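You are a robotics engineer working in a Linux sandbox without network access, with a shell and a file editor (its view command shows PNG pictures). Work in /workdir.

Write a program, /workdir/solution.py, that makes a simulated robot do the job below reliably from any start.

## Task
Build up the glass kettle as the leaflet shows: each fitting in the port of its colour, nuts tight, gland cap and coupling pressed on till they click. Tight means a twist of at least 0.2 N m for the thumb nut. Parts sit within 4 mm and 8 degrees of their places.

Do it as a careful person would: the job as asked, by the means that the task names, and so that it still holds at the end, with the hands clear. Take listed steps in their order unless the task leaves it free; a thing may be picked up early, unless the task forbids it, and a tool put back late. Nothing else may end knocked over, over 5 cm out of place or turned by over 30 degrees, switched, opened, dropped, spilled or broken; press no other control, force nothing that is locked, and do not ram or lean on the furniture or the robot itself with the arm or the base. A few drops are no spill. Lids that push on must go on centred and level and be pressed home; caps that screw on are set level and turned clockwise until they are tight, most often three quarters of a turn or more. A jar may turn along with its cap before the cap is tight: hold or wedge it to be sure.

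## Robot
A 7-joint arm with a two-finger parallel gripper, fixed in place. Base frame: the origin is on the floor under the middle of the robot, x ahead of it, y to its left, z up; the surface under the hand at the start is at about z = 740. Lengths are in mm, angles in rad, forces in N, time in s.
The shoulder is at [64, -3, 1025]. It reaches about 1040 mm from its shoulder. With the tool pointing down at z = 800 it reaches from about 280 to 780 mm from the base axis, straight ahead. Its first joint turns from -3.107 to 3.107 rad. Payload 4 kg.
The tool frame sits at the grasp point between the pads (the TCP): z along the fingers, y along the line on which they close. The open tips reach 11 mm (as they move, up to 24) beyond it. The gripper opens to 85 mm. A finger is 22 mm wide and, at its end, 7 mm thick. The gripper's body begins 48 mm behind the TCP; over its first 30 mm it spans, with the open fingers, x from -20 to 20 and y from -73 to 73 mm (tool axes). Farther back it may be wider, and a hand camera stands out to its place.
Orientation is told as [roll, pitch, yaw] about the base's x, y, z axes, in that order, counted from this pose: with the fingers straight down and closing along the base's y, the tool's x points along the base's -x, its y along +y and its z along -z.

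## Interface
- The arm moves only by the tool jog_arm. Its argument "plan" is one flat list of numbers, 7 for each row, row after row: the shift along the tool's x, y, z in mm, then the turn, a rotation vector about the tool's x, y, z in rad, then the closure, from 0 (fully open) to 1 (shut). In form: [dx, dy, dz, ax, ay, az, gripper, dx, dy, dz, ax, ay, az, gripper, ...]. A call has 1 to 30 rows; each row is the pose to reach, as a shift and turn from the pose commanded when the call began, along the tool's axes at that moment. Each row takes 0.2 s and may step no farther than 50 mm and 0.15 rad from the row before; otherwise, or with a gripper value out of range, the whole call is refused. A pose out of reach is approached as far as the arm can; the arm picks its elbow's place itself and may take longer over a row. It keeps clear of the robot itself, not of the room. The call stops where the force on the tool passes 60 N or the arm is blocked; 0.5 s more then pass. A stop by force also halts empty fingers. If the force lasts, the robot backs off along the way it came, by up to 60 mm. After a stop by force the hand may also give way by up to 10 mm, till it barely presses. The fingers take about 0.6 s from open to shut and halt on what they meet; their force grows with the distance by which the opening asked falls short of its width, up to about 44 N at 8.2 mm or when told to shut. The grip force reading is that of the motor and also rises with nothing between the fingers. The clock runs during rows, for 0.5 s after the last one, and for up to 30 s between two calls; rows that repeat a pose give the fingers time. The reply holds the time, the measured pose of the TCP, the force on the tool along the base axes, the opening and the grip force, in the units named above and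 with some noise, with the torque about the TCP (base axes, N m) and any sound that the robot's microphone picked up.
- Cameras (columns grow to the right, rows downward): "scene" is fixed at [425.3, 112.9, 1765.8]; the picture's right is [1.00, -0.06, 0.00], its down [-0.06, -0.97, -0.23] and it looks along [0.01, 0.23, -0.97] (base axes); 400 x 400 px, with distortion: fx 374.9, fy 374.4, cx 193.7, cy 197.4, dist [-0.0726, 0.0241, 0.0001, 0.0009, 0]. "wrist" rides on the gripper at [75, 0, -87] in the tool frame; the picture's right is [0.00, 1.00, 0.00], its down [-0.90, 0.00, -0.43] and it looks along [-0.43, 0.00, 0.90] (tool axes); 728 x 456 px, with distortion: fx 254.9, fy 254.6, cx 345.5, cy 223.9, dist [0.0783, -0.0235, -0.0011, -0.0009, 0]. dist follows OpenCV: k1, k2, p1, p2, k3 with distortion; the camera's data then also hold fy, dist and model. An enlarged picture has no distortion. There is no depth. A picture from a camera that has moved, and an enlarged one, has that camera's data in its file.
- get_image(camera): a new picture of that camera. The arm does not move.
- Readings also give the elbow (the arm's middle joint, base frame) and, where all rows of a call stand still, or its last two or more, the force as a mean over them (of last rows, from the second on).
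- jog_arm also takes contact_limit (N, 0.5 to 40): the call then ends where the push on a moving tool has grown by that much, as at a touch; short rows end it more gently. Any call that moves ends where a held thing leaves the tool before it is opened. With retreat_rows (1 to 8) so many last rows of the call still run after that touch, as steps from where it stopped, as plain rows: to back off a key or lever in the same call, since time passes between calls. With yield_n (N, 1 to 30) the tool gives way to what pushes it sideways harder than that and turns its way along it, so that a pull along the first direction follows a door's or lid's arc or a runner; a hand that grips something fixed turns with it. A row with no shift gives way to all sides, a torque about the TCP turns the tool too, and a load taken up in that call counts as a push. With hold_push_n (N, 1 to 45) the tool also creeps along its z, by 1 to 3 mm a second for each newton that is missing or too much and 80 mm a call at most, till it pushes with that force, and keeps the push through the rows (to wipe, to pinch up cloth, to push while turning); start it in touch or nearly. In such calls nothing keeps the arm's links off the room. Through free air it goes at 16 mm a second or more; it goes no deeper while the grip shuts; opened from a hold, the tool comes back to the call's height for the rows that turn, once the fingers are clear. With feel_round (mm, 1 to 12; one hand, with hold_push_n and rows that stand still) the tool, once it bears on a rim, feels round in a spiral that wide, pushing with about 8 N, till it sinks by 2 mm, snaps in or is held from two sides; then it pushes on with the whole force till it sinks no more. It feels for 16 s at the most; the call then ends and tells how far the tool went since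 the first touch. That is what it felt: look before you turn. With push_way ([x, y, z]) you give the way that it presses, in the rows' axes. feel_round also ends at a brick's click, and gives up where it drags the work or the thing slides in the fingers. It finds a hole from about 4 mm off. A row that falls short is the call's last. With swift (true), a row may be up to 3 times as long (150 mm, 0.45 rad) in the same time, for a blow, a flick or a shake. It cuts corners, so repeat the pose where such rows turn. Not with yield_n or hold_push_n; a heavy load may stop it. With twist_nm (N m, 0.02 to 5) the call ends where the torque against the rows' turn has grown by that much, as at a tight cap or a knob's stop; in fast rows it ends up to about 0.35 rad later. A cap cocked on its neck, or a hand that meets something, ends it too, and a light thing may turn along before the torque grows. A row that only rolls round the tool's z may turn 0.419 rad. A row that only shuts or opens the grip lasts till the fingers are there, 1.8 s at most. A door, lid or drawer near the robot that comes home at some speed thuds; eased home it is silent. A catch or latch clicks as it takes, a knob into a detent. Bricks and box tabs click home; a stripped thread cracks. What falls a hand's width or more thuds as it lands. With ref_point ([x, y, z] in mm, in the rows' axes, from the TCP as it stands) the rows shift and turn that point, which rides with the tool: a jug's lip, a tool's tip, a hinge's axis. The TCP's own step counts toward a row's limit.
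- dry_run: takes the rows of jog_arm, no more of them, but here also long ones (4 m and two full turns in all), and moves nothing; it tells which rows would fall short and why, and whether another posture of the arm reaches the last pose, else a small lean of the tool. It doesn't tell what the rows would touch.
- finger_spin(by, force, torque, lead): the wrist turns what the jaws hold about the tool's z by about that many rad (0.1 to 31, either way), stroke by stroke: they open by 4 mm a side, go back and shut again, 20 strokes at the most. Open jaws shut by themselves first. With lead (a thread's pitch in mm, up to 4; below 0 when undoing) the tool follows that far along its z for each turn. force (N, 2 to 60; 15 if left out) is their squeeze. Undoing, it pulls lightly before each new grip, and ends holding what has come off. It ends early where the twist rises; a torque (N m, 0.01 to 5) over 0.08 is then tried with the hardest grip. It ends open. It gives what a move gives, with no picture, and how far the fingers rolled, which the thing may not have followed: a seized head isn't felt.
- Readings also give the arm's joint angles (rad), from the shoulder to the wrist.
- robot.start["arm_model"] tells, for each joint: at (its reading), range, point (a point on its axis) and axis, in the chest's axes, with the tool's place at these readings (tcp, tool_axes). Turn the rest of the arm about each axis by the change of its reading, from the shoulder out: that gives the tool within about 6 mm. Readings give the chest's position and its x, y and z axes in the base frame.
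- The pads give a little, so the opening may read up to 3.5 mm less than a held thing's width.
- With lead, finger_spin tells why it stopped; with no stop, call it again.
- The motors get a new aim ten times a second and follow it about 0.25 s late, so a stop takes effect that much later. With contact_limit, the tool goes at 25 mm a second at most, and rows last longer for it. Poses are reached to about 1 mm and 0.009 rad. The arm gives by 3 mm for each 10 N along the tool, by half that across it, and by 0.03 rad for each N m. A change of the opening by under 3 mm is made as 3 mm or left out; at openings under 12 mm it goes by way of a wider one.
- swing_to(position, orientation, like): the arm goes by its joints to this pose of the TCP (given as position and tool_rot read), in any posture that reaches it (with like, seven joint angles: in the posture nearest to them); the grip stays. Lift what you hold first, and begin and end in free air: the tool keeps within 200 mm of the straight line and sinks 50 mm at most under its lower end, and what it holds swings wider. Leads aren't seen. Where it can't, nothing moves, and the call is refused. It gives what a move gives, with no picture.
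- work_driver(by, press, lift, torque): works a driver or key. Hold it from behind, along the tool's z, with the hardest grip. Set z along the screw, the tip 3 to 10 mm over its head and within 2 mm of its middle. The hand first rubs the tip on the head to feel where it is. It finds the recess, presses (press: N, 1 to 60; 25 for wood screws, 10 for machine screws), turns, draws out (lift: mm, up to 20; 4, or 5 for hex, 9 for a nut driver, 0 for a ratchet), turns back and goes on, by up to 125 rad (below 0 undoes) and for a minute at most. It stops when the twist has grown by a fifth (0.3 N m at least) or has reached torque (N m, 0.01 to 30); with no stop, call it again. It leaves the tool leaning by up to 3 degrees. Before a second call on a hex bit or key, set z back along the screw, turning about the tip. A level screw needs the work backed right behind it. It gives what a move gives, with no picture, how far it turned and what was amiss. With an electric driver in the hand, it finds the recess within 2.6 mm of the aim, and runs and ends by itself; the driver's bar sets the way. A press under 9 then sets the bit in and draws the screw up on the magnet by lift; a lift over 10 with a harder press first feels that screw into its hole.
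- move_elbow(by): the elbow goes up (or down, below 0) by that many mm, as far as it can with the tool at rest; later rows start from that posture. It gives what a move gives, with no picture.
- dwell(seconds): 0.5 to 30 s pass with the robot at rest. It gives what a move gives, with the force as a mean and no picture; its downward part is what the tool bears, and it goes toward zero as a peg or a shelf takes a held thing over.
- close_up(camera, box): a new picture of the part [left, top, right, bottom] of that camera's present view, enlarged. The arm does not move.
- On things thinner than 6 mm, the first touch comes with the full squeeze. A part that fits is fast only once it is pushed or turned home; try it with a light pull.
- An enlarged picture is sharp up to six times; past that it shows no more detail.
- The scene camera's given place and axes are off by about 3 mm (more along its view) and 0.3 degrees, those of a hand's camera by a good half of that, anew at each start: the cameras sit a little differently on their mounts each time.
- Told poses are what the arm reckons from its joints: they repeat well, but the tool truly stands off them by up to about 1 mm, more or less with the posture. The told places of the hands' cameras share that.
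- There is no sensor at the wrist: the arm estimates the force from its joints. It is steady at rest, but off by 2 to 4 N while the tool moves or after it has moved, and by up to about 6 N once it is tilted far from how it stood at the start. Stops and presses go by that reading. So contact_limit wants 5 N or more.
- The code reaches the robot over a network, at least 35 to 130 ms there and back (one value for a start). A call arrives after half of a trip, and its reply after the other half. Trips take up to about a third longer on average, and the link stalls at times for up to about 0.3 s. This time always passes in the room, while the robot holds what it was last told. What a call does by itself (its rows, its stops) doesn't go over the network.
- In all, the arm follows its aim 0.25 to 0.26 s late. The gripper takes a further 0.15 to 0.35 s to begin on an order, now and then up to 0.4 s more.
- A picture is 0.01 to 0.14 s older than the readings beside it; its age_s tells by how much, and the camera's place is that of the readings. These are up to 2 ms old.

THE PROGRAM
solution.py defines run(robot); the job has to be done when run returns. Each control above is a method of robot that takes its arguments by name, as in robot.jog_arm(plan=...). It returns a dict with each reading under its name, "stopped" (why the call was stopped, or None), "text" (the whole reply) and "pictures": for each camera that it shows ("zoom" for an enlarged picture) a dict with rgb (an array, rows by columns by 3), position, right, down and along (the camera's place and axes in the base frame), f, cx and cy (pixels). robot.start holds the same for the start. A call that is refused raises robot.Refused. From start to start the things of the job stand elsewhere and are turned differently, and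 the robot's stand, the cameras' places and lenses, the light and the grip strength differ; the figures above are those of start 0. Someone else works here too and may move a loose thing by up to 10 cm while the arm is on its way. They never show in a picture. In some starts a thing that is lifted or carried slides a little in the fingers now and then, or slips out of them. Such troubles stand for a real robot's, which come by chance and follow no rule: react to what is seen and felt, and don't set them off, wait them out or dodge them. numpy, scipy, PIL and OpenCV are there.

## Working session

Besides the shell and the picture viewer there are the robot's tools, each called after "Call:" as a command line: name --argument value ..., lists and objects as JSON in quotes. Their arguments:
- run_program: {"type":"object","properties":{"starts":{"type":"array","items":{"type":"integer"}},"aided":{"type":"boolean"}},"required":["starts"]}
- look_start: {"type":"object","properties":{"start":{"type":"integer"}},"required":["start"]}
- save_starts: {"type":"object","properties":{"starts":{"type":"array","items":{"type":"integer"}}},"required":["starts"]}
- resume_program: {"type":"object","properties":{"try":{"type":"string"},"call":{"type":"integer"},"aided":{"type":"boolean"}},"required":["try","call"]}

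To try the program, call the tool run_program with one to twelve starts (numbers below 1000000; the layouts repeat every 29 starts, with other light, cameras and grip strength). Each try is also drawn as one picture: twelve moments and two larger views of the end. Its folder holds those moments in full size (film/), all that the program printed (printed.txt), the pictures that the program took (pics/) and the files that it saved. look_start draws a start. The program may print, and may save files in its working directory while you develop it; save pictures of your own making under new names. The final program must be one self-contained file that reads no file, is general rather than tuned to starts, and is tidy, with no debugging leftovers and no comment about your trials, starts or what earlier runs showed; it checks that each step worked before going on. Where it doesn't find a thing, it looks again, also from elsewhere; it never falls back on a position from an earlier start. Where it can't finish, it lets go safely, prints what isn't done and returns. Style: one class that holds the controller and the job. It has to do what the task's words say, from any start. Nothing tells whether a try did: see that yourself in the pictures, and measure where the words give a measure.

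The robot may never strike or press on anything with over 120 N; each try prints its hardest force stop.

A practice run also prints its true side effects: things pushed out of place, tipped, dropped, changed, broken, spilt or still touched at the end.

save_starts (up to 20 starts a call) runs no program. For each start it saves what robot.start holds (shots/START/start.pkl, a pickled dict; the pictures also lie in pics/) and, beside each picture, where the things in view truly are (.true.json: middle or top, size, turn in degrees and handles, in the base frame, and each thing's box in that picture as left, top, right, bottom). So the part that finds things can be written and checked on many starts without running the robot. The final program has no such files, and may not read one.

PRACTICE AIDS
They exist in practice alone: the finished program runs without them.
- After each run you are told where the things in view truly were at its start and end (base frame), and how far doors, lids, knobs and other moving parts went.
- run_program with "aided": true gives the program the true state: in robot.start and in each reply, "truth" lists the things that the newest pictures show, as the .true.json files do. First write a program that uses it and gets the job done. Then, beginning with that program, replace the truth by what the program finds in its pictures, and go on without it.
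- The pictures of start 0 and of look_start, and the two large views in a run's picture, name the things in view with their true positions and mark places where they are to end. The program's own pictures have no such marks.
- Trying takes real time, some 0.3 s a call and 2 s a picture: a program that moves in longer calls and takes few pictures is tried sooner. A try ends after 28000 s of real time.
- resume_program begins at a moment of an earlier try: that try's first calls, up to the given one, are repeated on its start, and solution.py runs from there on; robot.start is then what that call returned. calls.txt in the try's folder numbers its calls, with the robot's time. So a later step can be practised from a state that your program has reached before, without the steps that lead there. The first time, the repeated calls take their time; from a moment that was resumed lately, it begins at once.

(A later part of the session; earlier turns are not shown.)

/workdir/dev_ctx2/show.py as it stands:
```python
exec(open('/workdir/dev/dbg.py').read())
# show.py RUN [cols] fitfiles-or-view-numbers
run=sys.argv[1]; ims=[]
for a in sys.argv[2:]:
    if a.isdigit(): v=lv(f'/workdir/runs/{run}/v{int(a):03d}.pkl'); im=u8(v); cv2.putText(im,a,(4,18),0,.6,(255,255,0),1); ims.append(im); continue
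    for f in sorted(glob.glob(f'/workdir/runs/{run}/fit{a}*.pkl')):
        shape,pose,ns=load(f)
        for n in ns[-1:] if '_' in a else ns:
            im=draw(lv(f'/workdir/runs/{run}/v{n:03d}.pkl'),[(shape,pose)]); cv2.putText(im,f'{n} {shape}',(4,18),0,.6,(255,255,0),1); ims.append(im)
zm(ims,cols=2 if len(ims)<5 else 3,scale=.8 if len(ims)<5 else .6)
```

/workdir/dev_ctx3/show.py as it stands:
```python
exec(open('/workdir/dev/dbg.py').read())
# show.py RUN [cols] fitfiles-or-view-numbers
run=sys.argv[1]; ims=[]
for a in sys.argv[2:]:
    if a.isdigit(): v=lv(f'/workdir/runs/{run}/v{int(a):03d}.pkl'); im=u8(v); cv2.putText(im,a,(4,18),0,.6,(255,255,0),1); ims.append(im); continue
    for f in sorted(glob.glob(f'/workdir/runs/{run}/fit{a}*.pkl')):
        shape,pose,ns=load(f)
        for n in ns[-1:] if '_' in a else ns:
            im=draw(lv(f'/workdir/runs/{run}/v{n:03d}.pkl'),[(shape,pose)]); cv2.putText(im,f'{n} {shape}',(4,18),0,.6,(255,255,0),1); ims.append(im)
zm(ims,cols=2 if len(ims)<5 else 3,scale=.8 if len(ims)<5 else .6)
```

```bash
cd /workdir && cat dev/f_arm.py
```

```text
class KettleBuilder:
    """The arm's controller and the job."""

    def __init__(self, robot):
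        self.robot = robot
        start = robot.start
        model, chest = start["arm_model"], np.array(start["chest position"])
        self.zero = np.array(model["at"])
        self.limits = np.array(model["range"])
        self.joint_points = np.array(model["point"]) + chest
        self.joint_axes = unit(model["axis"])
        self.zero_tool = (np.array(model["tcp"]) + chest, np.array(model["tool_axes"]).T)
        self.base = self.joint_points[0] * [1, 1, 0]
        self.lens = start["pictures"]["wrist"]
        self.gains = balance_of([self.lens])
        self.mount = np.zeros(6)
        self.opening = OPEN
        self.held = None
        self.loose = {}
        self.fitted = {}
        self.missed = []
        self.moved = []
        self.tried = []
        self.leeway = 0.0
        self.setbacks = 0
        self.strayed = False
        self.clicked = False
        self.random = np.random.default_rng(0)
        self.scenery = np.zeros((0, 3))
        self.bare_spots = np.zeros((0, 3))
        self.note(start)

    # ------------------------------------------------------------ the arm

    def note(self, reply):
        """Takes in the readings of a reply; raises LookupError if the held part is gone."""
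        self.tool = (np.array(reply["position"], float),
                     Rotation.from_euler("xyz", reply["tool_rot"]).as_matrix() @ TOOL_DOWN)
        self.joints = np.array(reply["joint angles"])
        self.width, self.force = reply["width"], np.array(reply["contact_force"])
        self.clicked |= any(sound in str(reply.get("heard")) for sound in ("snap", "click"))
        if self.held and ("left the tool" in (reply["stopped"] or "") or self.width < self.held["width"] - 4.5):
            name, self.held = self.held["name"], None
            self.missed.append((name, self.tool[0]))
            raise LookupError(f"the {name} slipped out of the fingers")
        return reply

    def jog(self, rows, **options):
        """Runs rows of shifts and turns; raises LookupError if the hand runs into something unawares."""
        closure = float(np.clip(1 - self.opening / OPEN, 0, 1))
        reply = self.note(self.robot.jog_arm(plan=[float(x) for row in rows for x in (*row, closure)], **options))
        jammed = np.linalg.norm(self.force) > 25 or any(word in (reply["stopped"] or "") for word in ("force", "blocked"))
        if jammed and not options and np.any(rows):
            self.strayed = True
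            raise LookupError("the hand ran into something")
        return reply

    def forward(self, joints):
        """Tool poses, and the joints' points and axes, for rows of joint angles."""
        count = len(joints)
        shift, rotation = np.zeros((count, 3)), np.tile(np.eye(3), (count, 1, 1))
        points, axes = [], []
        for k, (point, axis) in enumerate(zip(self.joint_points, self.joint_axes)):
            points.append(shift + rotation @ point)
            axes.append(rotation @ axis)
            rotation = rotation @ turn(np.outer(joints[:, k] - self.zero[k], axis))
            shift = points[-1] - rotation @ point
        return shift + rotation @ self.zero_tool[0], rotation @ self.zero_tool[1], np.stack(points, 1), np.stack(axes, 1)

    def solve(self, positions, rotations, joints, rounds=25):
        """Joint angles for tool poses, from a guess whose elbow swivel is kept, and how far they keep from trouble."""
        joints = np.array(joints, float)
        for _ in range(rounds):
            at, turned, points, axes = self.forward(joints)
            error = np.hstack([(positions - at) / 300, turn_of(rotations @ turned.transpose(0, 2, 1))])
            if np.abs(error).max() < 5e-4:
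                break
            columns = np.concatenate([np.cross(axes, at[:, None] - points) / 300, axes], -1)
            columns[:, 2] = 0
            step = columns @ np.linalg.solve(columns.transpose(0, 2, 1) @ columns + 1e-3 * np.eye(6), error[..., None])
            joints += step[..., 0] / np.maximum(1, np.abs(step).max(1) / 0.6)
        margin = np.minimum(joints - self.limits[:, 0], self.limits[:, 1] - joints).min(1)
        margin = np.minimum.reduce([margin, joints[:, 3] - 0.2, joints[:, 5] - 0.1, joints[:, 1] + 0.7])
        return joints, np.where(np.abs(error).max(1) < 3e-3, margin, -1.0)

    def postures(self, tools):
        """The elbow-up posture for each tool pose, and how awkward it is (infinite where there is none)."""
        positions, rotations = (np.array([tool[k] for tool in tools]) for k in (0, 1))
        guess = np.tile([0.0, 0.5, 0.0, 1.4, 0.0, 1.2, 0.0], (len(tools), 1))
        guess[:, 0] = azimuth((positions - WRIST_LENGTH * rotations[:, :, 2] - self.base).T)
        guess[:, 6] = wrap(azimuth(rotations[:, :, 0].T) - guess[:, 0])
        joints = self.solve(positions, rotations, guess)[0]
        flipped = wrap(joints[:, 5]) < 0
        joints[flipped] = (joints[flipped] + [0, 0, 0, 0, np.pi, 0, np.pi]) * [1, 1, 1, 1, 1, -1, 1]
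        joints, margin = self.solve(positions, rotations, wrap(joints), 6)
        return joints, np.where(margin > 0.08, 4 * np.maximum(0.4 - margin, 0) + 0.1 * np.abs(joints[:, 4]), np.inf)

    def follow(self, tools, step=45.0, settle=0, **options):
        """Takes the tool through these poses; returns the last reply."""
        path = [self.tool]
        for position, rotation in tools:
            last_position, last_rotation = path[-1]
            swing = turn_of(rotation @ last_rotation.T)
            count = int(max(np.linalg.norm(position - last_position) / step, np.linalg.norm(swing) / 0.135)) + 1
            path += [(last_position + (position - last_position) * k / count, turn(swing * k / count) @ last_rotation)
                     for k in range(1, count + 1)]
        path = path[1:] + path[-1:] * settle
        reference = self.tool
        while True:
            rows, path = path[:30], path[30:]
            shifts = [compose(inverse(reference), pose) for pose in rows]
            reply = self.jog([(*shift, *turn_of(rotation)) for shift, rotation in shifts], **options)
            if reply["stopped"] or not path:
                return reply
            reference = rows[-1]

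    def move(self, tool, **options):
        return self.follow([tool], **options)

    def rise(self, height, **options):
        return self.move(above(self.tool, height), **options)

    def set_opening(self, opening):
        self.opening = float(np.clip(opening, 0, OPEN))
        return self.jog(np.zeros((1, 6)))

    def roll(self, angle, advance=0.0, **options):
        """Turns the hand about its own axis, clockwise as seen from the wrist, and moves it along that axis."""
        shares = np.linspace(0, 1, int(abs(angle) / 0.4) + 2)[1:]
        return self.jog(np.outer(shares, (0, 0, advance, 0, 0, angle)), **options)

    def swing(self, tool, joints):
        try:
            self.note(self.robot.swing_to(
                position=tool[0].tolist(), like=joints.tolist(),
                orientation=Rotation.from_matrix(tool[1] @ TOOL_DOWN).as_euler("xyz").tolist()))
        except self.robot.Refused:
            return False
        return True

    def joint_path(self, first, last):
        """Tool poses along a straight line between two postures, spaced to fit the arm's rows."""
        positions, rotations = self.forward(np.linspace(first, last, 200))[:2]
        effort = np.maximum(np.linalg.norm(np.diff(positions, axis=0), axis=1) / 42,
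                            np.linalg.norm(turn_of(rotations[1:] @ rotations[:-1].transpose(0, 2, 1)), axis=1) / 0.115)
        effort = np.r_[0, np.cumsum(effort)]
        picks = np.searchsorted(effort, np.linspace(0, effort[-1], int(effort[-1]) + 2)[1:-1])
        return [(positions[k], rotations[k]) for k in picks]

    def parts(self, *but):
        """Shapes and poses of the kettle and of the parts that aren't in the hand."""
        return [(shape_of(name), pose) for name, pose in {**self.fitted, **self.loose}.items() if name not in but]

    def surfaces(self, *but):
        return np.vstack([np.zeros((0, 3))] + [placed(pose, surface_of(shape)) for shape, pose in self.parts(*but)])

    def obstacles(self, *but):
        return np.vstack([self.scenery, self.surfaces(*but)])

    def room_at(self, tool, points, floor=0.0):
        """How far the hand and what it holds would keep from these points and from a level above the table."""
        bodies = [(tool, hand_boxes(self.opening + 9))]
        if self.held:
            bodies.append((compose(tool, self.held["pose"]), box_of(shape_of(self.held["name"]))))
        return min(clearance(pose, boxes, points, floor) for pose, boxes in bodies)

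    def drawn_in(self, tool):
        """The pose, and copies of it that lie ever nearer to the middle of the arm's reach."""
        outward = (tool[0] - WRIST_LENGTH * tool[1][:, 2] - self.base) * [1, 1, 0]
        pull = unit(outward) * np.sign(450 - np.linalg.norm(outward))
        return [(tool[0] + distance * pull, tool[1]) for distance in range(0, 300, 20)]

    def within_reach(self, tool):
        """The nearest pose at the same height that the arm can take, and the posture for it."""
        tools = self.drawn_in(tool)
        joints, costs = self.postures(tools)
        if not np.isfinite(costs).any():
            raise LookupError("a pose is out of reach")
        nearest = np.isfinite(costs).argmax()
        return tools[nearest], joints[nearest]

    def raised(self, tool, joints, height):
        """A pose that the arm reaches at some height over a tool pose, or as nearly over it as can be."""
        tools = self.drawn_in(above(tool, max(height - tool[0][2], 0)))
        postures, margin = self.solve(*(np.array(entries) for entries in zip(*tools)), np.tile(joints, (len(tools), 1)))
        best = np.argmax(margin > 0.03)
        if margin[best] > 0.03:
            return tools[best], postures[best]
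        joints = postures[margin.argmax()] if margin.max() > -1 else joints
        joints = np.clip(joints, self.limits[:, 0] + 0.05, self.limits[:, 1] - 0.05)
        return tuple(entry[0] for entry in self.forward(joints[None])[:2]), joints

    def travel(self, tool):
        """Takes the hand to a pose, over everything that stands in its way."""
        joints, points, routes = self.within_reach(tool)[1], self.obstacles(), []
        floor = 115.0 * (np.linalg.norm((tool[0] - self.tool[0])[:2]) > 90)
        for height in np.arange(min(self.tool[0][2], tool[0][2], TABLE_Z + 550), TABLE_Z + 600, 35):
            (first, start), (last, end) = self.raised(self.tool, self.joints, height), self.raised(tool, joints, height)
            path = [first] + self.joint_path(start, end) + [last]
            routes.append((min(self.room_at(pose, points, floor) for pose in path), path, start, end))
            if routes[-1][0] > 25:
                break
        path, start, end = max(routes, key=lambda route: route[0])[1:]
        first, last = path[0], path[-1]
        if np.abs(end - start).max() < 0.5:
            return self.follow(path + [tool], settle=1)
        self.move(first)
        line = unit(last[0] - first[0])
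        stray = max(np.linalg.norm(np.cross(pose[0] - first[0], line)) for pose in path)
        if stray > 180 or not self.swing(last, end):
            self.follow(path[1:])
            if np.abs(self.joints - end).max() > 0.3:
                self.swing(last, end)
        return self.move(tool, settle=1)

    def easiest(self, tools, room=10.0):
        """Of these tool poses, the one with room round it that the arm takes most easily."""
        if not tools:
            return None
        joints, cost = self.postures(tools)
        cost += 0.25 * np.abs(joints - self.joints).max(1)
        points = self.obstacles()
        return next((tools[k] for k in np.argsort(cost)
                     if np.isfinite(cost[k]) and self.room_at(tools[k], points) > room), None)

    # ------------------------------------------------------------ the camera

    def camera_at(self, tool):
        eye, axes = compose(tool, (CAMERA_AT, camera_axes()))
        return {"eye": eye, "axes": axes, "f": self.lens["f"], "centre": np.array([self.lens["cx"], self.lens["cy"]])}

    def picture(self, points, border=0.0, tiles=1):
        """An enlarged picture from the hand's camera that shows these points and so many mm round them."""
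        pixels, depth = project(self.camera_at(self.tool), np.atleast_2d(points))
        size = np.array(self.lens["rgb"].shape[1::-1], float)
        pad = (border * self.lens["f"] / depth)[:, None]
        low, high = (pixels - pad).min(0), (pixels + pad).max(0)
        half = size / 2 * np.clip(((high - low) / size).max(), 1 / 6, 1)
        corner, tile = np.clip((low + high) / 2, half, size - half) - half, 2 * half / tiles
        pictures = []
        for place in itertools.product(range(tiles), repeat=2):
            box = np.clip(corner + tile * np.add(place, [[-0.02], [1.02]]), 0, size).round().astype(int)
            pictures.append(self.robot.close_up(camera="wrist", box=box.ravel().tolist())["pictures"]["zoom"])
        return make_view(joined(pictures) if tiles > 1 else pictures[0], self.gains, self.mount, self.width)

    def viewpoints(self, eye, target):
        """Tool poses that put the camera at eye and see the target clear of the fingers."""
        sight = unit(target - eye)
        tools = []
        for yaw in np.arange(16) * np.pi / 8:
            for clear in (0.2, 0.45):
                rotation = frame(sight, -heading(yaw)) @ turn([0, CAMERA_LEAN - clear, 0])
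                if rotation[2, 2] < -0.45:
                    tools.append((eye - rotation @ CAMERA_AT, rotation))
        return tools

    def look_from(self, eye, target, border, tiles=1):
        """A picture of a target from an eye point, or from as near to it as the arm gets."""
        outward = unit((eye - self.base) * [1, 1, 0])
        for pull in np.arange(0, 300, 35) * np.sign(520 - (eye - self.base) @ outward):
            tool = self.easiest(self.viewpoints(eye + pull * outward, target), room=30)
            if tool:
                self.travel(tool)
                return [self.picture(target, border, tiles)]
        return []

    def step_aside(self, tool, sides=(0, np.pi)):
        """Takes the hand to a little above and aside of a pose, for another line of sight."""
        sideways = azimuth(tool[1][:, 1])
        for height in (40, 90, 140):
            for swerves in ((0,), (0.8, -0.8, 1.5, -1.5)):
                places = [70 * heading(sideways + side + swerve) + height * UP for side in sides for swerve in swerves]
                aside = self.easiest([(tool[0] + place, tool[1]) for place in places], 20)
                if aside:
                    return self.travel(aside)

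    def views_round(self, tool, points, border, both_sides=False):
        """Pictures from a little aside of a tool pose and from the pose itself, where the hand stays."""
        views = [self.picture(points, border) for sides in ([(0,), (np.pi,)] if both_sides else [(0, np.pi)])
                 if self.step_aside(tool, sides)]
        self.travel(tool)
        return views + [self.picture(points, border)]

    def look_down_on(self, points, border, both_sides=False):
        """Pictures of something on the kettle, with the hand upright and all it holds clear of what is fitted."""
        points = np.atleast_2d(points)
        top = max(placed(pose, UP * length_of(shape_of(name)))[2] for name, pose in self.fitted.items())
        reach = placed(self.held["pose"], surface_of(shape_of(self.held["name"])))[:, 2].max() if self.held else 0.0
        over = np.r_[points.mean(0)[:2], max(top + 30 + max(reach, 20), points[:, 2].max() + 85)]
        tool = (over, tool_down(azimuth(over - self.base) + np.pi))
        return self.views_round(self.within_reach(tool)[0], points, border, both_sides)
```

```bash
cd /workdir && cat dev/g_look.py
```

```text
    # ------------------------------------------------------------ finding and measuring

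    def find_kettle(self):
        """Finds the kettle and learns from it how the hand's camera sits on its mount."""
        pictures = self.robot.start["pictures"]
        views = [make_view(pictures["wrist"], self.gains, self.mount, OPEN)]
        for aside in (-0.9, 0.9, 0.0):
            scene = pictures["scene"]
            for centre in find_flange(views + [make_view(scene, balance_of([scene]))])[:2]:
                if self.calibrate(centre):
                    return
            self.travel((self.base + 400 * heading(aside) + (TABLE_Z + 380) * UP, tool_down(aside + np.pi)))
            pictures = self.robot.get_image(camera="scene")["pictures"]
            views.append(make_view(self.robot.get_image(camera="wrist")["pictures"]["wrist"], self.gains, self.mount, OPEN))
        raise RuntimeError("the kettle isn't to be found")

    def calibrate(self, centre):
        outward = azimuth(centre - self.base)
        over = self.easiest([(centre + 300 * UP, tool_down(outward + np.pi))])
        if not over:
            return False
        self.travel(over)
        views = [self.picture(centre + 100 * UP, 115)]
        pose = (centre, turn(UP * (outward - np.pi / 2)))
        pose = fit("kettle", pose, views, [10, 10, 0.5, 0.001, 0.001, 0.001], search=20, reach=3)[0]
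        pose, support = max((fit("kettle", rolled(pose, angle), views, [1, 1, 0.5, 0.001, 0.001, 0.1], reach=4)
                             for angle in np.radians(np.arange(-54, 60, 6))), key=lambda result: result[1])
        if support < 0.4:
            return False
        pose, views = (np.r_[pose[0][:2], TABLE_Z], pose[1]), []
        for roll in (0.0, -2.0, 2.0):
            over = (pose[0] + 270 * UP, tool_down(outward + np.pi + roll))
            self.travel(over)
            views.append(self.picture(pose[0] + 100 * UP, 105))
            self.rise(-90, settle=1)
            views.append(self.picture(pose[0] + 100 * UP, 95))
            self.rise(90)
        for reach in (5.0, 1.5):
            pose, support = fit("kettle", pose, views, [5, 5, 0.02, 0.003, 0.003, 0.03], reach=reach, mount=self.mount,
                                about=np.zeros(3))
        self.fitted["kettle"] = pose
        return support > 0.4

    def survey(self):
        """Looks over the whole bench for the loose parts and for what else stands there."""
        kettle, close, wide = self.fitted["kettle"], [], []
        for row, y in enumerate((-220, -50, 120)):
            for x in (-300, -100, 100, 300)[::(-1) ** row]:
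                target = placed(kettle, [0.85 * x, 0.8 * y, 0])
                eye = placed(kettle, [x, y, 440]) + 45 * (self.setbacks > 0) * heading(2.4 * self.setbacks)
                close += self.look_from(eye, target, 205, tiles=2)
                wide.append(self.picture(target, 2000))
        self.loose = {name: pose for name, pose in self.loose.items() if self.judge_in(name, pose, close)[0] > 0.65}
        self.identify(close, grid_round(placed(kettle, [0, -10, 0]), kettle[1], 420, 300, 2.5))
        grid = grid_round(kettle[0], kettle[1], 650, 450, 3.0)
        heights, bare = height_map(close + wide, grid, self.parts())
        self.scenery = points_of(heights, grid)
        rows, columns = np.nonzero(ndimage.binary_erosion(bare, iterations=8)[::8, ::8])
        self.bare_spots = grid_points(grid, 8 * rows, 8 * columns, 0 * rows)

    def unseen(self):
        """The parts that are unaccounted for."""
        return [name for name in JOB if name not in self.fitted and name not in self.loose]

    def identify(self, views, grid, top=140.0):
        """Notes the unaccounted parts that the views show: first the plain ones, then ever fainter ones."""
        coarse, kettle = [halved(view) for view in views], self.fitted["kettle"]
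        wanted = [shape_of(name) for name in self.unseen()]
        marks = find_marks(coarse, grid, wanted + ["dial"] * ("thermometer" in wanted), np.arange(6.0, top, 6.0))
        found = {shape: [] for shape in MARKS if shape in wanted}
        for batch, bar in enumerate((0.85, 0.8, 0.75, 0.7, 0.65 - 0.03 * self.setbacks)):
            for shape in found:
                names = [name for name in self.unseen() if shape_of(name) == shape]
                for pose in sightings(shape, marks, batch, coarse, kettle, self.parts())[:len(names) + 5] if names else ():
                    merit, pose = self.judge_in(shape, pose, views)
                    found[shape].append((merit - 0.12 * self.misses_at(shape, pose), pose))
                for merit, pose in sorted(found[shape], key=lambda entry: -entry[0]):
                    mark = placed(pose, MARKS[shape][0] * UP)
                    if names and merit > bar and all(depth_in(*part, mark) < -1 for part in self.parts()):
                        self.loose[names.pop(0)] = pose
                        self.scenery = self.scenery[depth_in(shape, pose, self.scenery) < -12]

    def look_for(self, name):
        """Looks for a part round where it was last missed, and failing that all over the bench."""
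        places = [point for missed, point in self.missed if missed == name]
        if places:
            centre, views = np.r_[places[-1][:2], TABLE_Z], []
            for angle in azimuth(centre - self.base) + np.pi / 4 * np.array([1, 3, 5, 7]) + 0.4 * len(places):
                views += self.look_from(centre + 110 * heading(angle) + 400 * UP, centre, 190, tiles=2)
            self.identify(views, grid_round(centre, np.eye(3), 190, 190, 2.5), 185.0)
        if name not in self.loose:
            self.survey()
        if name not in self.loose:
            raise LookupError(f"the {name} isn't to be found")

    def measure(self, name, pose, views, slack=4.0, sink=None, tilt=0.0005, roll=0.002, within=None):
        """The pose of a part that stands about here, and the share of its edges that the views bear out.

        The part may be off by slack across its axis and by sink along it; within names what it is a piece of.
        """
        shape, others = shape_of(name), self.parts(name, within)
        if self.held:
            others.append((shape_of(self.held["name"]), compose(self.tool, self.held["pose"])))
        others = [other for other in others if np.linalg.norm(other[1][0] - pose[0]) < 250]
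        spread = [slack, slack, sink or slack, tilt, tilt, roll]
        pose = fit(shape, pose, views, spread, search=1.5 * max(spread), reach=2.5, finest=1.0, others=others, axes=pose[1])[0]
        return fit(shape, pose, views, spread, reach=1.0, finest=0.5, others=others, axes=pose[1])

    def judge(self, name, pose, views):
        """How well the views bear out a loose part at about this pose (about 1 for a true one), and its measured pose."""
        shape, upright = shape_of(name), tilt_of(pose) < 0.1 and name != "ring"
        piece, rise = ("dial", DIAL_FOOT) if upright and shape == "thermometer" else (name, 0.0)
        start = above(standing(pose), rise) if upright else pose
        pose = self.measure(piece, start, views, 5.0, tilt=0.0005 if upright else 0.05, roll=0.05, within=name)[0]
        covers = [part for part in self.parts(name) if shape in SQUAT and part[0] in SLIM]
        merits = sorted(resemblance(shape_of(piece), pose, view, covers) for view in views)
        merit = np.mean(merits[len(merits) > 2:]) / MARKS[shape_of(piece)][1]
        pose = above(pose, -rise)
        lowest, sight = lowest_point(shape, pose[0], pose[1][:, 2]), views[-1]["eye"] - middle_of(shape, pose)
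        merit += 0.02 * min(lowest + 3, 0) - self.oddness(name, pose, lowest)
        return merit, (pose[0] - min(lowest + 1, 0) * sight / sight[2], pose[1])

    def oddness(self, name, pose, lowest):
        """How unlikely a pose is for a loose part: afloat, toppled, or far out among the things of other jobs."""
        shape, kettle, upright = shape_of(name), self.fitted["kettle"], tilt_of(pose) < 0.1
        if shape == "stirrer" and in_kettle(kettle, pose):
            return -0.2  # its colours tell little there
        afloat = min(lowest, cKDTree(self.surfaces(name)).query(placed(pose, surface_of(shape)))[0].min()) - 5
        oddness = (0.012 if shape in SQUAT else 0.003) * np.clip(afloat, 0, 15 if upright or shape in SQUAT else 50)
        if shape not in SLIM + ("ring",):
            oddness += (0.1 if self.tried else 0.2) * (not upright) + 0.002 * max(np.linalg.norm((pose[0] - kettle[0])[:2]) - 350, 0)
        return oddness

    def judge_in(self, name, pose, views):
        """Judges a loose part by those of many wide views that show it best."""
        shape = shape_of(name)
        chosen = views_of(middle_of(shape, pose), views, self.fitted["kettle"], 4)
        if len(chosen) < 2:
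            return 0.0, pose
        return self.judge(name, pose, [cut_out(view, placed(pose, surface_of(shape)), 20) for view in chosen])

    def measure_loose(self, name, views):
        """Measures a loose part closely; raises LookupError if the views don't show it where it was."""
        shape, pose = shape_of(name), self.loose[name]
        upended = (placed(pose, length_of(shape) * UP), pose[1] * [1, -1, -1])
        doubtful = shape in SQUAT and any(shape_of(other) == shape for other, _ in self.missed)
        merit, pose = max((self.judge(name, start, views) for start in (pose, upended)[:1 + doubtful]),
                          key=lambda result: result[0])
        if merit < max(0.7 - 0.1 * self.misses_at(shape, pose), 0.5):
            self.miss(name)
            raise LookupError(f"the {name} isn't where it was")
        self.loose[name] = pose

    def miss(self, name):
        self.missed.append((name, middle_of(shape_of(name), self.loose.pop(name))))

    def misses_at(self, shape, pose):
        """How often a part of this shape has been sought in vain at about this pose."""
        return sum(shape_of(name) == shape and np.linalg.norm(point - middle_of(shape, pose)) < 15
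                   for name, point in self.missed)

    def shift_kettle(self, name, pose):
        """Moves the records of all that is fitted along with one piece, which was found at this pose."""
        old = self.fitted[name]
        spin = turn(UP * turn_of(pose[1] @ old[1].T)[2] * (name in ("kettle", "plate")))
        motion = ((pose[0] - spin @ old[0]) * [1, 1, 0], spin)
        self.fitted = {other: compose(motion, at) for other, at in self.fitted.items()}

    def follow_kettle(self):
        """Looks where the kettle has been pushed to."""
        name = "plate" if "plate" in self.fitted else "kettle"
        pose = self.fitted[name]
        for slack, angles in ((60.0, np.linspace(-0.5, 0.5, 9)), (8.0, (0.0,))):
            views = self.look_down_on(placed(pose, surface_of("ring") + 100 * UP * (name == "kettle")), 30 + slack)
            pose, support = max((self.measure(name, rolled(pose, angle), views, slack, 0.3, roll=0.1, within="kettle")
                                 for angle in angles), key=lambda result: result[1])
        if support > 0.3:
            self.shift_kettle(name, pose)

    def measure_shaft(self, views, slack, sink=0.05):
        """Notes how the stirrer leans, from the top of its shaft; returns the top's pose and its support."""
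        stirrer = self.fitted["stirrer"]
        top, support = self.measure("shaft", (placed(stirrer, SHAFT_FOOT * UP), stirrer[1]), views, slack, sink,
                                    within="stirrer")
        if support > 0.35:
            self.fitted["stirrer"] = (stirrer[0], frame(top[0] - stirrer[0]))
        return top, support

    def measure_held(self):
        """Notes how the part lies in the fingers, from a new picture."""
        shape, pose = shape_of(self.held["name"]), compose(self.tool, self.held["pose"])
        points = placed(pose, surface_of(shape))
        view = self.picture(np.vstack([points, pose[0] - 15 * UP]), 20, tiles=1 + (shape == "stirrer"))
        pose, pads = compose(self.tool, self.held["pose"]), placed(self.tool, UP * (finger_reach(self.width) - 8))
        about, closing = placed(inverse(pose), pads), self.tool[1][:, 1]

        def fit_from(start, spread, depth_axis):
            for search, reach, finest in ((2.5, 1.5, 0.8), (0.0, 0.8, 0.4)):
                start, support = fit(shape, start, [view], spread, search, reach, finest, about=about,
                                     axes=frame(depth_axis, closing))
            return start, support

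        swing = 0.01 if shape in SLIM + ("ring", "plate") else 0.001
        sight = np.cross(closing, np.cross(middle_of(shape, pose) - view["eye"], closing))
        best, support = fit_from(pose, [0.3, 1.2, 0.03, swing, 0.001, 0.001], sight)
        if shape in ("stirrer", "pocket") or support < 0.35 or np.linalg.norm(placed(best, about) - pads) > 1.8:
            down = unit(np.cross(closing, np.cross(-UP, closing)))
            spread = [0.3, 2.0 if shape in SLIM else 0.05, 2.0, 0.05, 0.001, 0.001]
            support += 0.02
            for drop, angle in itertools.product((0, 4, 8, 12, 17), np.linspace(-0.36, 0.36, 13)):
                axes = turn(angle * closing) @ pose[1]
                slid, slid_support = fit_from((pads + drop * down - axes @ about, axes), spread, down)
                slid_support -= 0.003 * np.linalg.norm(placed(slid, about) - pads)
                if slid_support > support:
                    best, support = slid, slid_support
        if support < 0.2:
            raise LookupError(f"the {self.held['name']} lies askew in the fingers")
        self.held["pose"] = compose(inverse(self.tool), best)
```

```bash
cd /workdir && OMP_NUM_THREADS=1 python3 dev/t25.py 148:nut_2
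```

```text
nut 2 at [630.974 395.856 748.498] tilt 0.0014512818531863469 dist from base 694.7750710374792
 choices 600 reach 332 of 332 room 0 room w/o scenery 0 []
```

View /workdir/pics/m.png

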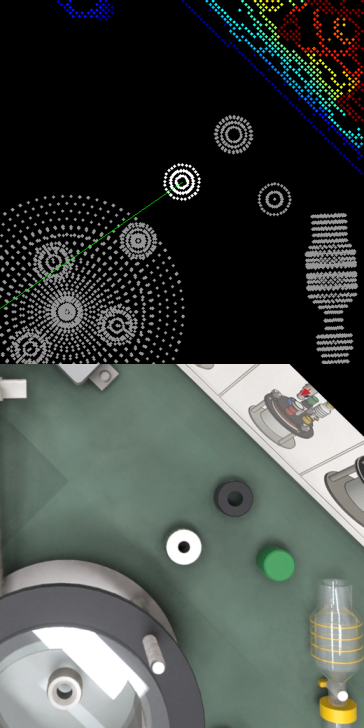

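```bash
cd /workdir && cat dev/a_geom.py | sed -n 1,40p; cat dev/b_models.py
```

```text
"""Builds up the glass kettle in the order of its leaflet.

Every part is described as one or more solids of revolution. The hand camera finds the parts by
their colours and measures them by fitting their edges, on the bench, in the fingers and in place.
Lengths are in mm, angles in rad; a pose is a pair (origin, axes) in the base frame.
"""
import contextlib
import itertools
from functools import lru_cache

import cv2
import numpy as np
from scipy import ndimage
from scipy.spatial import cKDTree
from scipy.spatial.transform import Rotation

UP = np.array([0.0, 0.0, 1.0])
TOOL_DOWN = np.diag([-1.0, 1.0, -1.0])
TABLE_Z = 740.0
CAMERA_AT = np.array([75.0, 0.0, -87.5])
CAMERA_LEAN = 0.4454
WRIST_LENGTH = 310.0
OPEN = 85.0
GIVE = 0.15  # mm that the arm gives sideways for each newton


# ---------------------------------------------------------------- geometry

def unit(v):
    v = np.asarray(v, float)
    return v / np.maximum(np.linalg.norm(v, axis=-1, keepdims=True), 1e-12)


def turn(vector):
    """Rotation matrices for rotation vectors."""
    return Rotation.from_rotvec(np.array(vector, float)).as_matrix()


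def turn_of(matrix):
    """Rotation vectors for rotation matrices."""
# ---------------------------------------------------------------- the parts and the hand

RED, YELLOW, BLUE, GREEN, BLACK, HOLE, WHITE, STEEL, MIRROR, GLASS, COIL, BLADES, AIR = range(13)

DIAL_FOOT, SHAFT_FOOT = 79.5, 165.0
STUDS = 72.0 * heading(np.radians([90.0, 210.0, 330.0]))
PORTS = dict(zip((RED, YELLOW, BLUE), 37.0 * heading(np.radians([270.0, 30.0, 150.0]))))


def solid(*outline, at=(0.0, 0.0)):
    """Faces (x, y, r0, h0, r1, h1, material) of a solid of revolution.

    The outline lists radius and height, and the material wherever it changes.
    """
    faces, material = [], None
    for a, b in zip(outline, outline[1:]):
        material = a[2] if len(a) > 2 else material
        faces.append((at[0], at[1], a[0], a[1], b[0], b[1] + 0.01 * (a[1] == b[1]), material))
    return faces


SHAPES = {name: np.array(faces, float) for name, faces in {
    "kettle": solid((83, 89.3, BLACK), (83, 95.3), (55.5, 95.3))
    + solid((61.5, 96, GLASS), (61.5, 104), (49.7, 104), (49.7, 92))
    + solid((11, 29, WHITE), (11, 41), (8.3, 41), (5.4, 38), (5.4, 29))
    + sum((solid((4, 95.3, STEEL), (4, 139), (3, 140, WHITE), (0, 140), at=p) for p in STUDS), []),
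    "stud": solid((4, 0, STEEL), (4, 17), (3, 18, WHITE), (0, 18)),
    "shaft": solid((5, 0, STEEL), (5, 9), (2.5, 15, WHITE), (0, 15)),
    "dial": solid((17, 0, MIRROR), (17, 9.5), (16, 10.5, WHITE), (1.8, 10.5, HOLE), (0, 10.5)),
    "ring": solid((44, 0, RED), (60, 0), (60, 12), (44, 12), (44, 0)),
    "stirrer": solid((0, 0, STEEL), (3.5, 0), (5, 1.5), (5, 18, WHITE), (9, 18, BLADES), (9, 19), (25, 19),
                     (25, 35), (9, 35), (9, 36, WHITE), (5, 36, STEEL), (5, 174), (2.5, 180), (0, 180)),
    "plate": solid((0, 0, BLACK), (61, 0), (61, 10), (13.4, 10, MIRROR), (13.4, 44, WHITE), (10.7, 44, STEEL),
                   (9.4, 42.8, HOLE), (9.4, 0))
    + sum((solid((4.8, 0, BLACK), (11, 0), (11, 10), (4.8, 10, HOLE), (4.8, 0), (0, 0), at=p)
           for p in STUDS), [])
    + sum((solid((13.4, 10, colour), (13.4, 26), (10.7, 26), (9.4, 24.8), (9.4, 10.1, HOLE), (0, 10.1), at=p)
           for colour, p in PORTS.items()), []),
    "nut": solid((4.1, 0, WHITE), (8, 0, MIRROR), (8, 5, WHITE), (12.4, 5, MIRROR), (12.4, 17, WHITE),
                 (4.1, 17, HOLE), (4.1, 0)),
    "gland": solid((5.4, 0, WHITE), (7.5, 0), (9, 2), (9, 21), (13, 21), (13, 37), (8.6, 37), (8.6, 45),
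                   (7.7, 46), (5.4, 46, HOLE), (5.4, 0)),
    "cap": solid((9, 0, BLACK), (13, 0), (13, 13), (12, 14), (5.3, 14, HOLE), (5.3, 10), (9, 10), (9, 0)),
    "coupling": solid((5.2, 15, HOLE), (5.2, 0, GREEN), (11, 0), (11, 22), (0, 22)),
    "pocket": solid((0, 0, STEEL), (2.5, 0), (4.5, 2.7), (4.5, 46), (7, 46), (9, 49), (9, 68, RED), (12, 68),
                    (12, 84), (5.7, 84), (2.9, 81, HOLE), (2.9, 70), (0, 70)),
    "thermometer": solid((0, 0, STEEL), (0.7, 0), (2.5, 4), (2.5, 72), (8, 72), (8, 78), (15.5, 78), (17, 79.5),
                         (17, 89), (16, 90, WHITE), (1.8, 90, BLACK), (0, 90)),
    "funnel": solid((0, 0, GLASS), (2.5, 0), (4, 12), (7, 12), (9, 15), (9, 34, YELLOW), (12, 34), (12, 43),
                    (6, 43, GLASS), (6, 60), (17, 72), (17, 103), (12, 111), (12, 129, WHITE), (8.3, 129, GLASS),
                    (8.3, 111))
    + sum((solid((17.3, h - 0.4, YELLOW), (17.3, h + 0.8)) for h in (78, 86, 94, 102)), []),
    "stopper": solid((0, 0, YELLOW), (5.5, 0), (7, 2), (7, 14), (11, 14), (11, 28), (9.5, 30), (0, 30)),
    "condenser": solid((6, 0, GLASS), (7, 0), (9, 3), (9, 22, BLUE), (12, 22), (12, 31), (8, 31, GLASS),
                       (16, 38, COIL), (16, 102, GLASS), (12, 107), (12, 126, WHITE), (8.3, 126, GLASS),
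                       (8.3, 107)),
    "nozzle": solid((2, 0, BLUE), (5.5, 0), (7, 2), (7, 14), (11, 14), (11, 27), (9.2, 29), (4.7, 29),
                    (4.7, 45.5), (3, 49), (2, 49, HOLE), (2, 0)),
}.items()}


def shape_of(name):
    return name.split()[0]


def length_of(shape):
    return round(SHAPES[shape][:, [3, 5]].max(), 1)


def finger_reach(width):
    """How far the finger tips stand beyond the TCP at an opening."""
    return np.sqrt(57.5 ** 2 - (width / 2 - 5.7) ** 2) - 33.0


def hand_boxes(width):
    """The fingers, palm, camera and wrist as boxes (low corner, high corner) in the tool frame."""
    w, tip, boxes = width / 2, finger_reach(width), []
    for half, thick, near, far in ((11, 8, 0, 38), (8, 14.5, 5, 38), (14, 25, 38, 47), (19.5, 32, 47, 75)):
        boxes += [((-half, w, tip - far), (half, w + thick, tip - near)),
                  ((-half, -w - thick, tip - far), (half, -w, tip - near))]
    return np.array(boxes + [((-20, -73, -104), (20, 73, -48)), ((-38, -38, -260), (38, 38, -103)),
                             ((-55, -20, -121), (-30, 20, -84)), ((38, -14, -125), (98, 14, -84)),
                             ((35, -48, -168), (78, 48, -138)), ((-58, -58, -365), (58, 58, -250))], float)


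def sight_boxes(width):
    """What of the hand stands in its own camera's view."""
    boxes = hand_boxes(width)[:9]
    boxes[8, 1, 2] = -54.5
    return boxes


def body_of(shape):
    """The faces of a shape, for the kettle with a wall round its stand."""
    return np.vstack([SHAPES[shape]] + [(0, 0, 83, 0, 83, 89, GLASS)] * (shape == "kettle"))


@lru_cache(maxsize=None)
def surface_of(shape):
    """Points a few mm apart all over a shape."""
    points = []
    for x, y, r0, h0, r1, h1, _ in body_of(shape):
        for share in np.linspace(0, 1, int(np.hypot(r1 - r0, h1 - h0) / 6) + 2):
            r, h = r0 + share * (r1 - r0), h0 + share * (h1 - h0)
            count = 4 * int(np.clip(r, 2, 5 + r / 5))
            points.append([x, y, h] + r * heading(np.arange(count) * 2 * np.pi / count))
    return np.unique(np.vstack(points).round(1), axis=0)


def box_of(shape):
    return np.array([(surface_of(shape).min(0), surface_of(shape).max(0))])


def gap_between(boxes, points, cap=40.0):
    """The least gap between boxes and points; below zero where they overlap."""
    points = points[((points > boxes[:, 0].min(0) - cap) & (points < boxes[:, 1].max(0) + cap)).all(1)][:, None]
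    return np.maximum(boxes[:, 0] - points, points - boxes[:, 1]).max(-1).min(initial=cap)


def height_of(pose, boxes):
    """How far boxes at a pose keep above the table."""
    return pose[0][2] + (boxes * pose[1][2]).min(1).sum(-1).min() - TABLE_Z


def clearance(pose, boxes, points, floor):
    return min(gap_between(boxes, (points - pose[0]) @ pose[1]), height_of(pose, boxes) - floor)
```

```bash
cd /workdir; W=200 ./S 032_start151 | head -50
```

```text
SURVEY cpu 68 20618 464
== state 105 survey
PLAN ring cost 1.19 on [45.03 26. 27.95] lean 0 pickz -1.00 open 38 rel 38 short 0 cpu 0.3 
MEASURE 111 ring d [ 0.28 -0. 0.42] tilt 0.4 rel [ 125.44 -206.51 0.14] tiltabs 0.4 support 0.89 
JUDGE ring [109,111] [458. 104. 746.] tilt 0 merit 1.10
 #116 t137 j 5 p [503.0,130.2,808.8] [-0.004,0.005,2.095] f [-0.8,-0.2,0.0] tz -0.07 w 7.5 0.1 q3 0.0 stopped in row 5: the held thing left the tool; the commanded pose is now the measured one 
!! Trying again: the ring slipped out of the fingers.
PLAN ring cost 1.24 on [50.23 13.46 27.95] lean 0 pickz -1.00 open 38 rel 38 short 0 cpu 0.3 
MEASURE 148 ring d [ 0.33 0.12 -0.82] tilt 0.1 rel [ 126.86 -197.45 -0.37] tiltabs 0.1 support 0.90 
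JUDGE ring [146,148] [465. 109. 746.] tilt 0 merit 1.10
HELD 156 ring [ 0.66 -0.74 0.44] [-0.23 -0.02 -0.04] support 0.76 cpu 0.1 was 
MEASURE 158 kettle d [-0.31 -0.01 -0.14] tilt 0.0 rel [-0.21 -0.23 -0.14] tiltabs 0.1 support 0.68 
INSERT ring True [0.9 0.55 0.33]
MEASURE 172 ring d [ 1.17 0.19 -0.1 ] tilt 0.1 rel [ 0.69 0.96 99.9 ] tiltabs 0.2 support 0.96 
CHECK ring -0.1
== state 172 ring
PLAN stirrer cost 2.54 on [ -2.68 -16.5 106.22] lean 60 pickz -0.79 open 32 rel 24 short 0 cpu 6.9 
MEASURE 180 stirrer d [-0.28 0.23 -1.58] tilt 0.1 rel [-17.94 104.45 26.03] tiltabs 96.9 support 0.65 
JUDGE stirrer [176,178,180] [524. 497. 755.] tilt 97 merit 0.99
MEASURE 193 kettle d [ 0.28 -0.17 -0.07] tilt 0.0 rel [ 0.32 0.08 -0.07] tiltabs 0.1 support 0.51 
HELD 201 stirrer [6.32 0.52 6.08] [-0. -7.44 0. ] support 0.75 cpu 3.4 was 
INSERT stirrer True [ 1.03 -0.31 -0.68]
MEASURE 215 shaft d [-0.51 -0.57 0.36] tilt 0.0 rel [ 0.04 -0.76 191.36] tiltabs 0.1 support 0.62 
CHECK stirrer 0.36
== state 215 stirrer
PLAN plate cost 0.94 on [ 0. 0. 55.48] lean 0 pickz -1.00 open 49 rel 49 short 0 cpu 1.0 
MEASURE 221 plate d [0.31 0.08 0.75] tilt 0.1 rel [-142.55 -161.01 -0.42] tiltabs 0.1 support 0.74 
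JUDGE plate [219,221] [301. 325. 762.] tilt 0 merit 0.99
HELD 231 plate [-0.75 -0.06 6.46] [-0.13 -0.33 0.37] support 0.70 cpu 8.8 was 
MEASURE 233 kettle d [-0.11 0.23 0.02] tilt 0.0 rel [-0.24 0.08 0.02] tiltabs 0.1 support 0.52 
 #238 t326 j 15 {'contact_limit': 7.0} p [514.7,338.4,960.1] [-0.004,0.016,1.838] f [-0.8,-0.9,-0.8] tz 0.07 w 18.0 0.1 q3 0.0 stopped in row 7: the held thing left the tool; the commanded pose is no
!! Trying again: the plate slipped out of the fingers.
SURVEY cpu 60 19939 529
== state 344 survey
!! Trying again: the plate isn't to be found.
SURVEY cpu 50 19210 538
== state 452 survey
!! Trying again: the plate isn't to be found.
SURVEY cpu 46 19544 506
== state 560 survey
!! Trying again: the plate isn't to be found.
SURVEY cpu 57 20280 561
== state 668 survey
!! Trying again: the plate isn't to be found.
SURVEY cpu 62 19641 514
== state 780 survey
!! Trying again: the plate isn't to be found.
SURVEY cpu 56 19816 556
== state 892 survey
!! Trying again: the plate isn't to be found.
```

```bash
cd /workdir && ./C 032_start151 222 250; ls runs/032_start151/v2[3-7]*; cat dev/show.py; W=230 ./L 032_start151 | grep -E "IDENT|JUDGE" | sed -n 5,12p
```

```text
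 #222 t290 j 1 p [300.5,325.6,835.1] f [-1.5,-1.2,0.2] w 49.0 0.0 
 #223 t292 j 7 CL p [301.0,325.4,803.0] f [0.1,-0.6,0.2] w 49.0 0.1 
 #224 t294 j 4 CL p [300.7,325.0,795.7] f [-0.3,-1.9,-0.7] w 49.0 0.1 
 #225 t295 j 1 p [300.7,324.8,795.7] f [-0.3,-2.0,-0.6] w 26.9 39.1 
 #226 t297 j 5 p [300.7,324.9,836.1] f [-0.5,-1.8,-4.4] w 26.9 39.1 
 #227 t298 j 3 p [300.4,324.6,940.4] f [-0.4,-0.2,-3.9] w 26.9 39.1 
 #228 t307 swing 0 p [447.6,320.9,1070.1] f [-1.6,-0.3,-4.4] w 26.9 38.4 
 #229 t308 j 2 p [448.0,320.2,1069.8] f [-1.4,1.3,-5.3] w 26.9 38.5 
HELD 231 plate [-0.75 -0.06 6.46] [-0.13 -0.33 0.37] support 0.70 cpu 8.8 was 
 #232 t319 j 5 p [515.6,337.9,1036.0] f [-1.8,-1.4,-4.8] w 26.9 38.7 
MEASURE 233 kettle d [-0.11 0.23 0.02] tilt 0.0 rel [-0.24 0.08 0.02] tiltabs 0.1 support 0.52 
 #234 t320 j 1 p [514.9,337.6,1021.5] f [0.2,-0.2,-3.8] w 26.9 38.6 
 #235 t322 j 5 CL p [515.0,337.8,1011.0] f [-0.4,-1.6,-4.1] w 26.9 38.8 
 #236 t323 j 4 CL p [514.6,337.5,1002.0] f [1.4,-1.2,-4.1] w 26.9 38.8 
 #237 t324 j 4 CL p [515.6,337.9,992.5] f [0.0,-2.3,-3.8] w 26.9 38.9 
 #238 t326 j 15 CL p [514.7,338.4,960.1] f [-0.8,-0.9,-0.8] w 18.0 0.1 7: the held thing left the tool; the commanded pose is now the measured one 
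!! Trying again: the plate slipped out of the fingers.
 #239 t327 j 1 p [515.0,338.1,960.4] f [-1.0,-0.8,-1.3] w 40.1 0.0 
 #240 t330 j 1 {'contact_limit': 15.0} p [514.8,338.4,1000.7] f [0.1,-1.8,-1.2] w 40.1 0.0 
 #241 t330 j 1 p [514.8,338.4,1000.0] f [0.0,-1.7,-1.2] w 40.1 0.2 
 #242 t334 swing 0 p [442.3,417.6,1037.1] f [0.1,-1.3,-0.3] w 40.1 0.1 
 #243 t335 j 2 p [443.1,417.9,1037.0] f [-0.9,-1.5,-1.1] w 40.1 0.0 
 #248 t336 j 1 p [443.0,417.9,1037.1] f [-1.0,-1.4,-1.1] w 40.1 0.0 
 #249 t338 swing 0 p [363.6,346.7,1039.9] f [-0.8,-1.3,0.5] w 40.1 0.1 
 #250 t340 j 2 p [363.4,348.0,1040.2] f [-1.2,-1.3,-0.7] w 40.1 0.1 
runs/032_start151/v230.pkl
runs/032_start151/v231.pkl
runs/032_start151/v233.pkl
runs/032_start151/v247.pkl
runs/032_start151/v254.pkl
runs/032_start151/v259.pkl
runs/032_start151/v266.pkl
runs/032_start151/v273.pkl
runs/032_start151/v274.pkl
runs/032_start151/v279.pkl
exec(open('/workdir/dev/dbg.py').read())
# show.py RUN NNN (plain view) | NNN_ (fit overlay on last view) | NNN+ (overlay on all its views); optional shape after _ or +
import re
run=glob.glob(f'/workdir/runs/{sys.argv[1]}')[0]; ims=[]
for a in sys.argv[2:]:
    n,k,sh=re.match(r'(\d+)([_+]?)(.*)',a).groups(); n=int(n)
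    if not k: v=lv(f'{run}/v{n:03d}.pkl'); im=u8(v); cv2.putText(im,a,(4,18),0,.6,(255,255,0),1); ims.append(im); continue
    for f in sorted(glob.glob(f'{run}/fit{n:03d}_{sh}*.pkl')):
        shape,pose,ns=load(f)
        for m in ns[-1:] if k=='_' else ns:
            im=draw(lv(f'{run}/v{m:03d}.pkl'),[(shape,pose)]); cv2.putText(im,f'{m} {shape}',(4,18),0,.6,(255,255,0),1); ims.append(im)
zm(ims,cols=2 if len(ims)<5 else 3,scale=.9 if len(ims)<5 else .62)
JUDGE stirrer [176,178,180] [524. 497. 755.] tilt 97 merit 0.99
JUDGE plate [219,221] [301. 325. 762.] tilt 0 merit 0.99
IDENT cpu 40 {'coupling': ([394,403,751],0),'stopper': ([567,28,779],0),'nozzle': ([652,112,789],0),'funnel': ([643,237,757],87),'pocket': ([386,523,751],84),'nut 1': ([718,338,748],0),'nut 2': ([782,145,749],0),'nut 3': ([747,255
IDENT cpu 47 {'coupling': ([394,403,751],0),'stopper': ([567,28,779],0),'nozzle': ([652,112,789],0),'funnel': ([643,237,757],87),'pocket': ([386,523,751],84),'nut 1': ([718,338,748],0),'nut 2': ([782,145,749],0),'nut 3': ([747,255
IDENT cpu 35 {'coupling': ([394,403,751],0),'stopper': ([567,28,779],0),'nozzle': ([652,112,789],0),'funnel': ([643,237,757],87),'pocket': ([386,523,751],84),'nut 1': ([718,338,748],0),'nut 2': ([782,145,749],0),'nut 3': ([747,255
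IDENT cpu 38 {'coupling': ([394,403,751],0),'stopper': ([567,28,779],0),'nozzle': ([652,112,789],0),'funnel': ([643,237,757],87),'pocket': ([386,523,751],84),'nut 1': ([718,338,748],0),'nut 2': ([782,145,749],0),'nut 3': ([747,255
IDENT cpu 41 {'coupling': ([394,403,751],0),'stopper': ([567,28,779],0),'nozzle': ([652,112,789],0),'funnel': ([643,237,757],87),'pocket': ([386,523,751],84),'nut 1': ([718,338,748],0),'nut 2': ([782,145,749],0),'nut 3': ([747,255
IDENT cpu 34 {'coupling': ([394,403,751],0),'stopper': ([567,28,779],0),'nozzle': ([652,112,789],0),'funnel': ([643,237,757],87),'pocket': ([386,523,751],84),'nut 1': ([718,338,748],0),'nut 2': ([782,145,749],0),'nut 3': ([747,255
```

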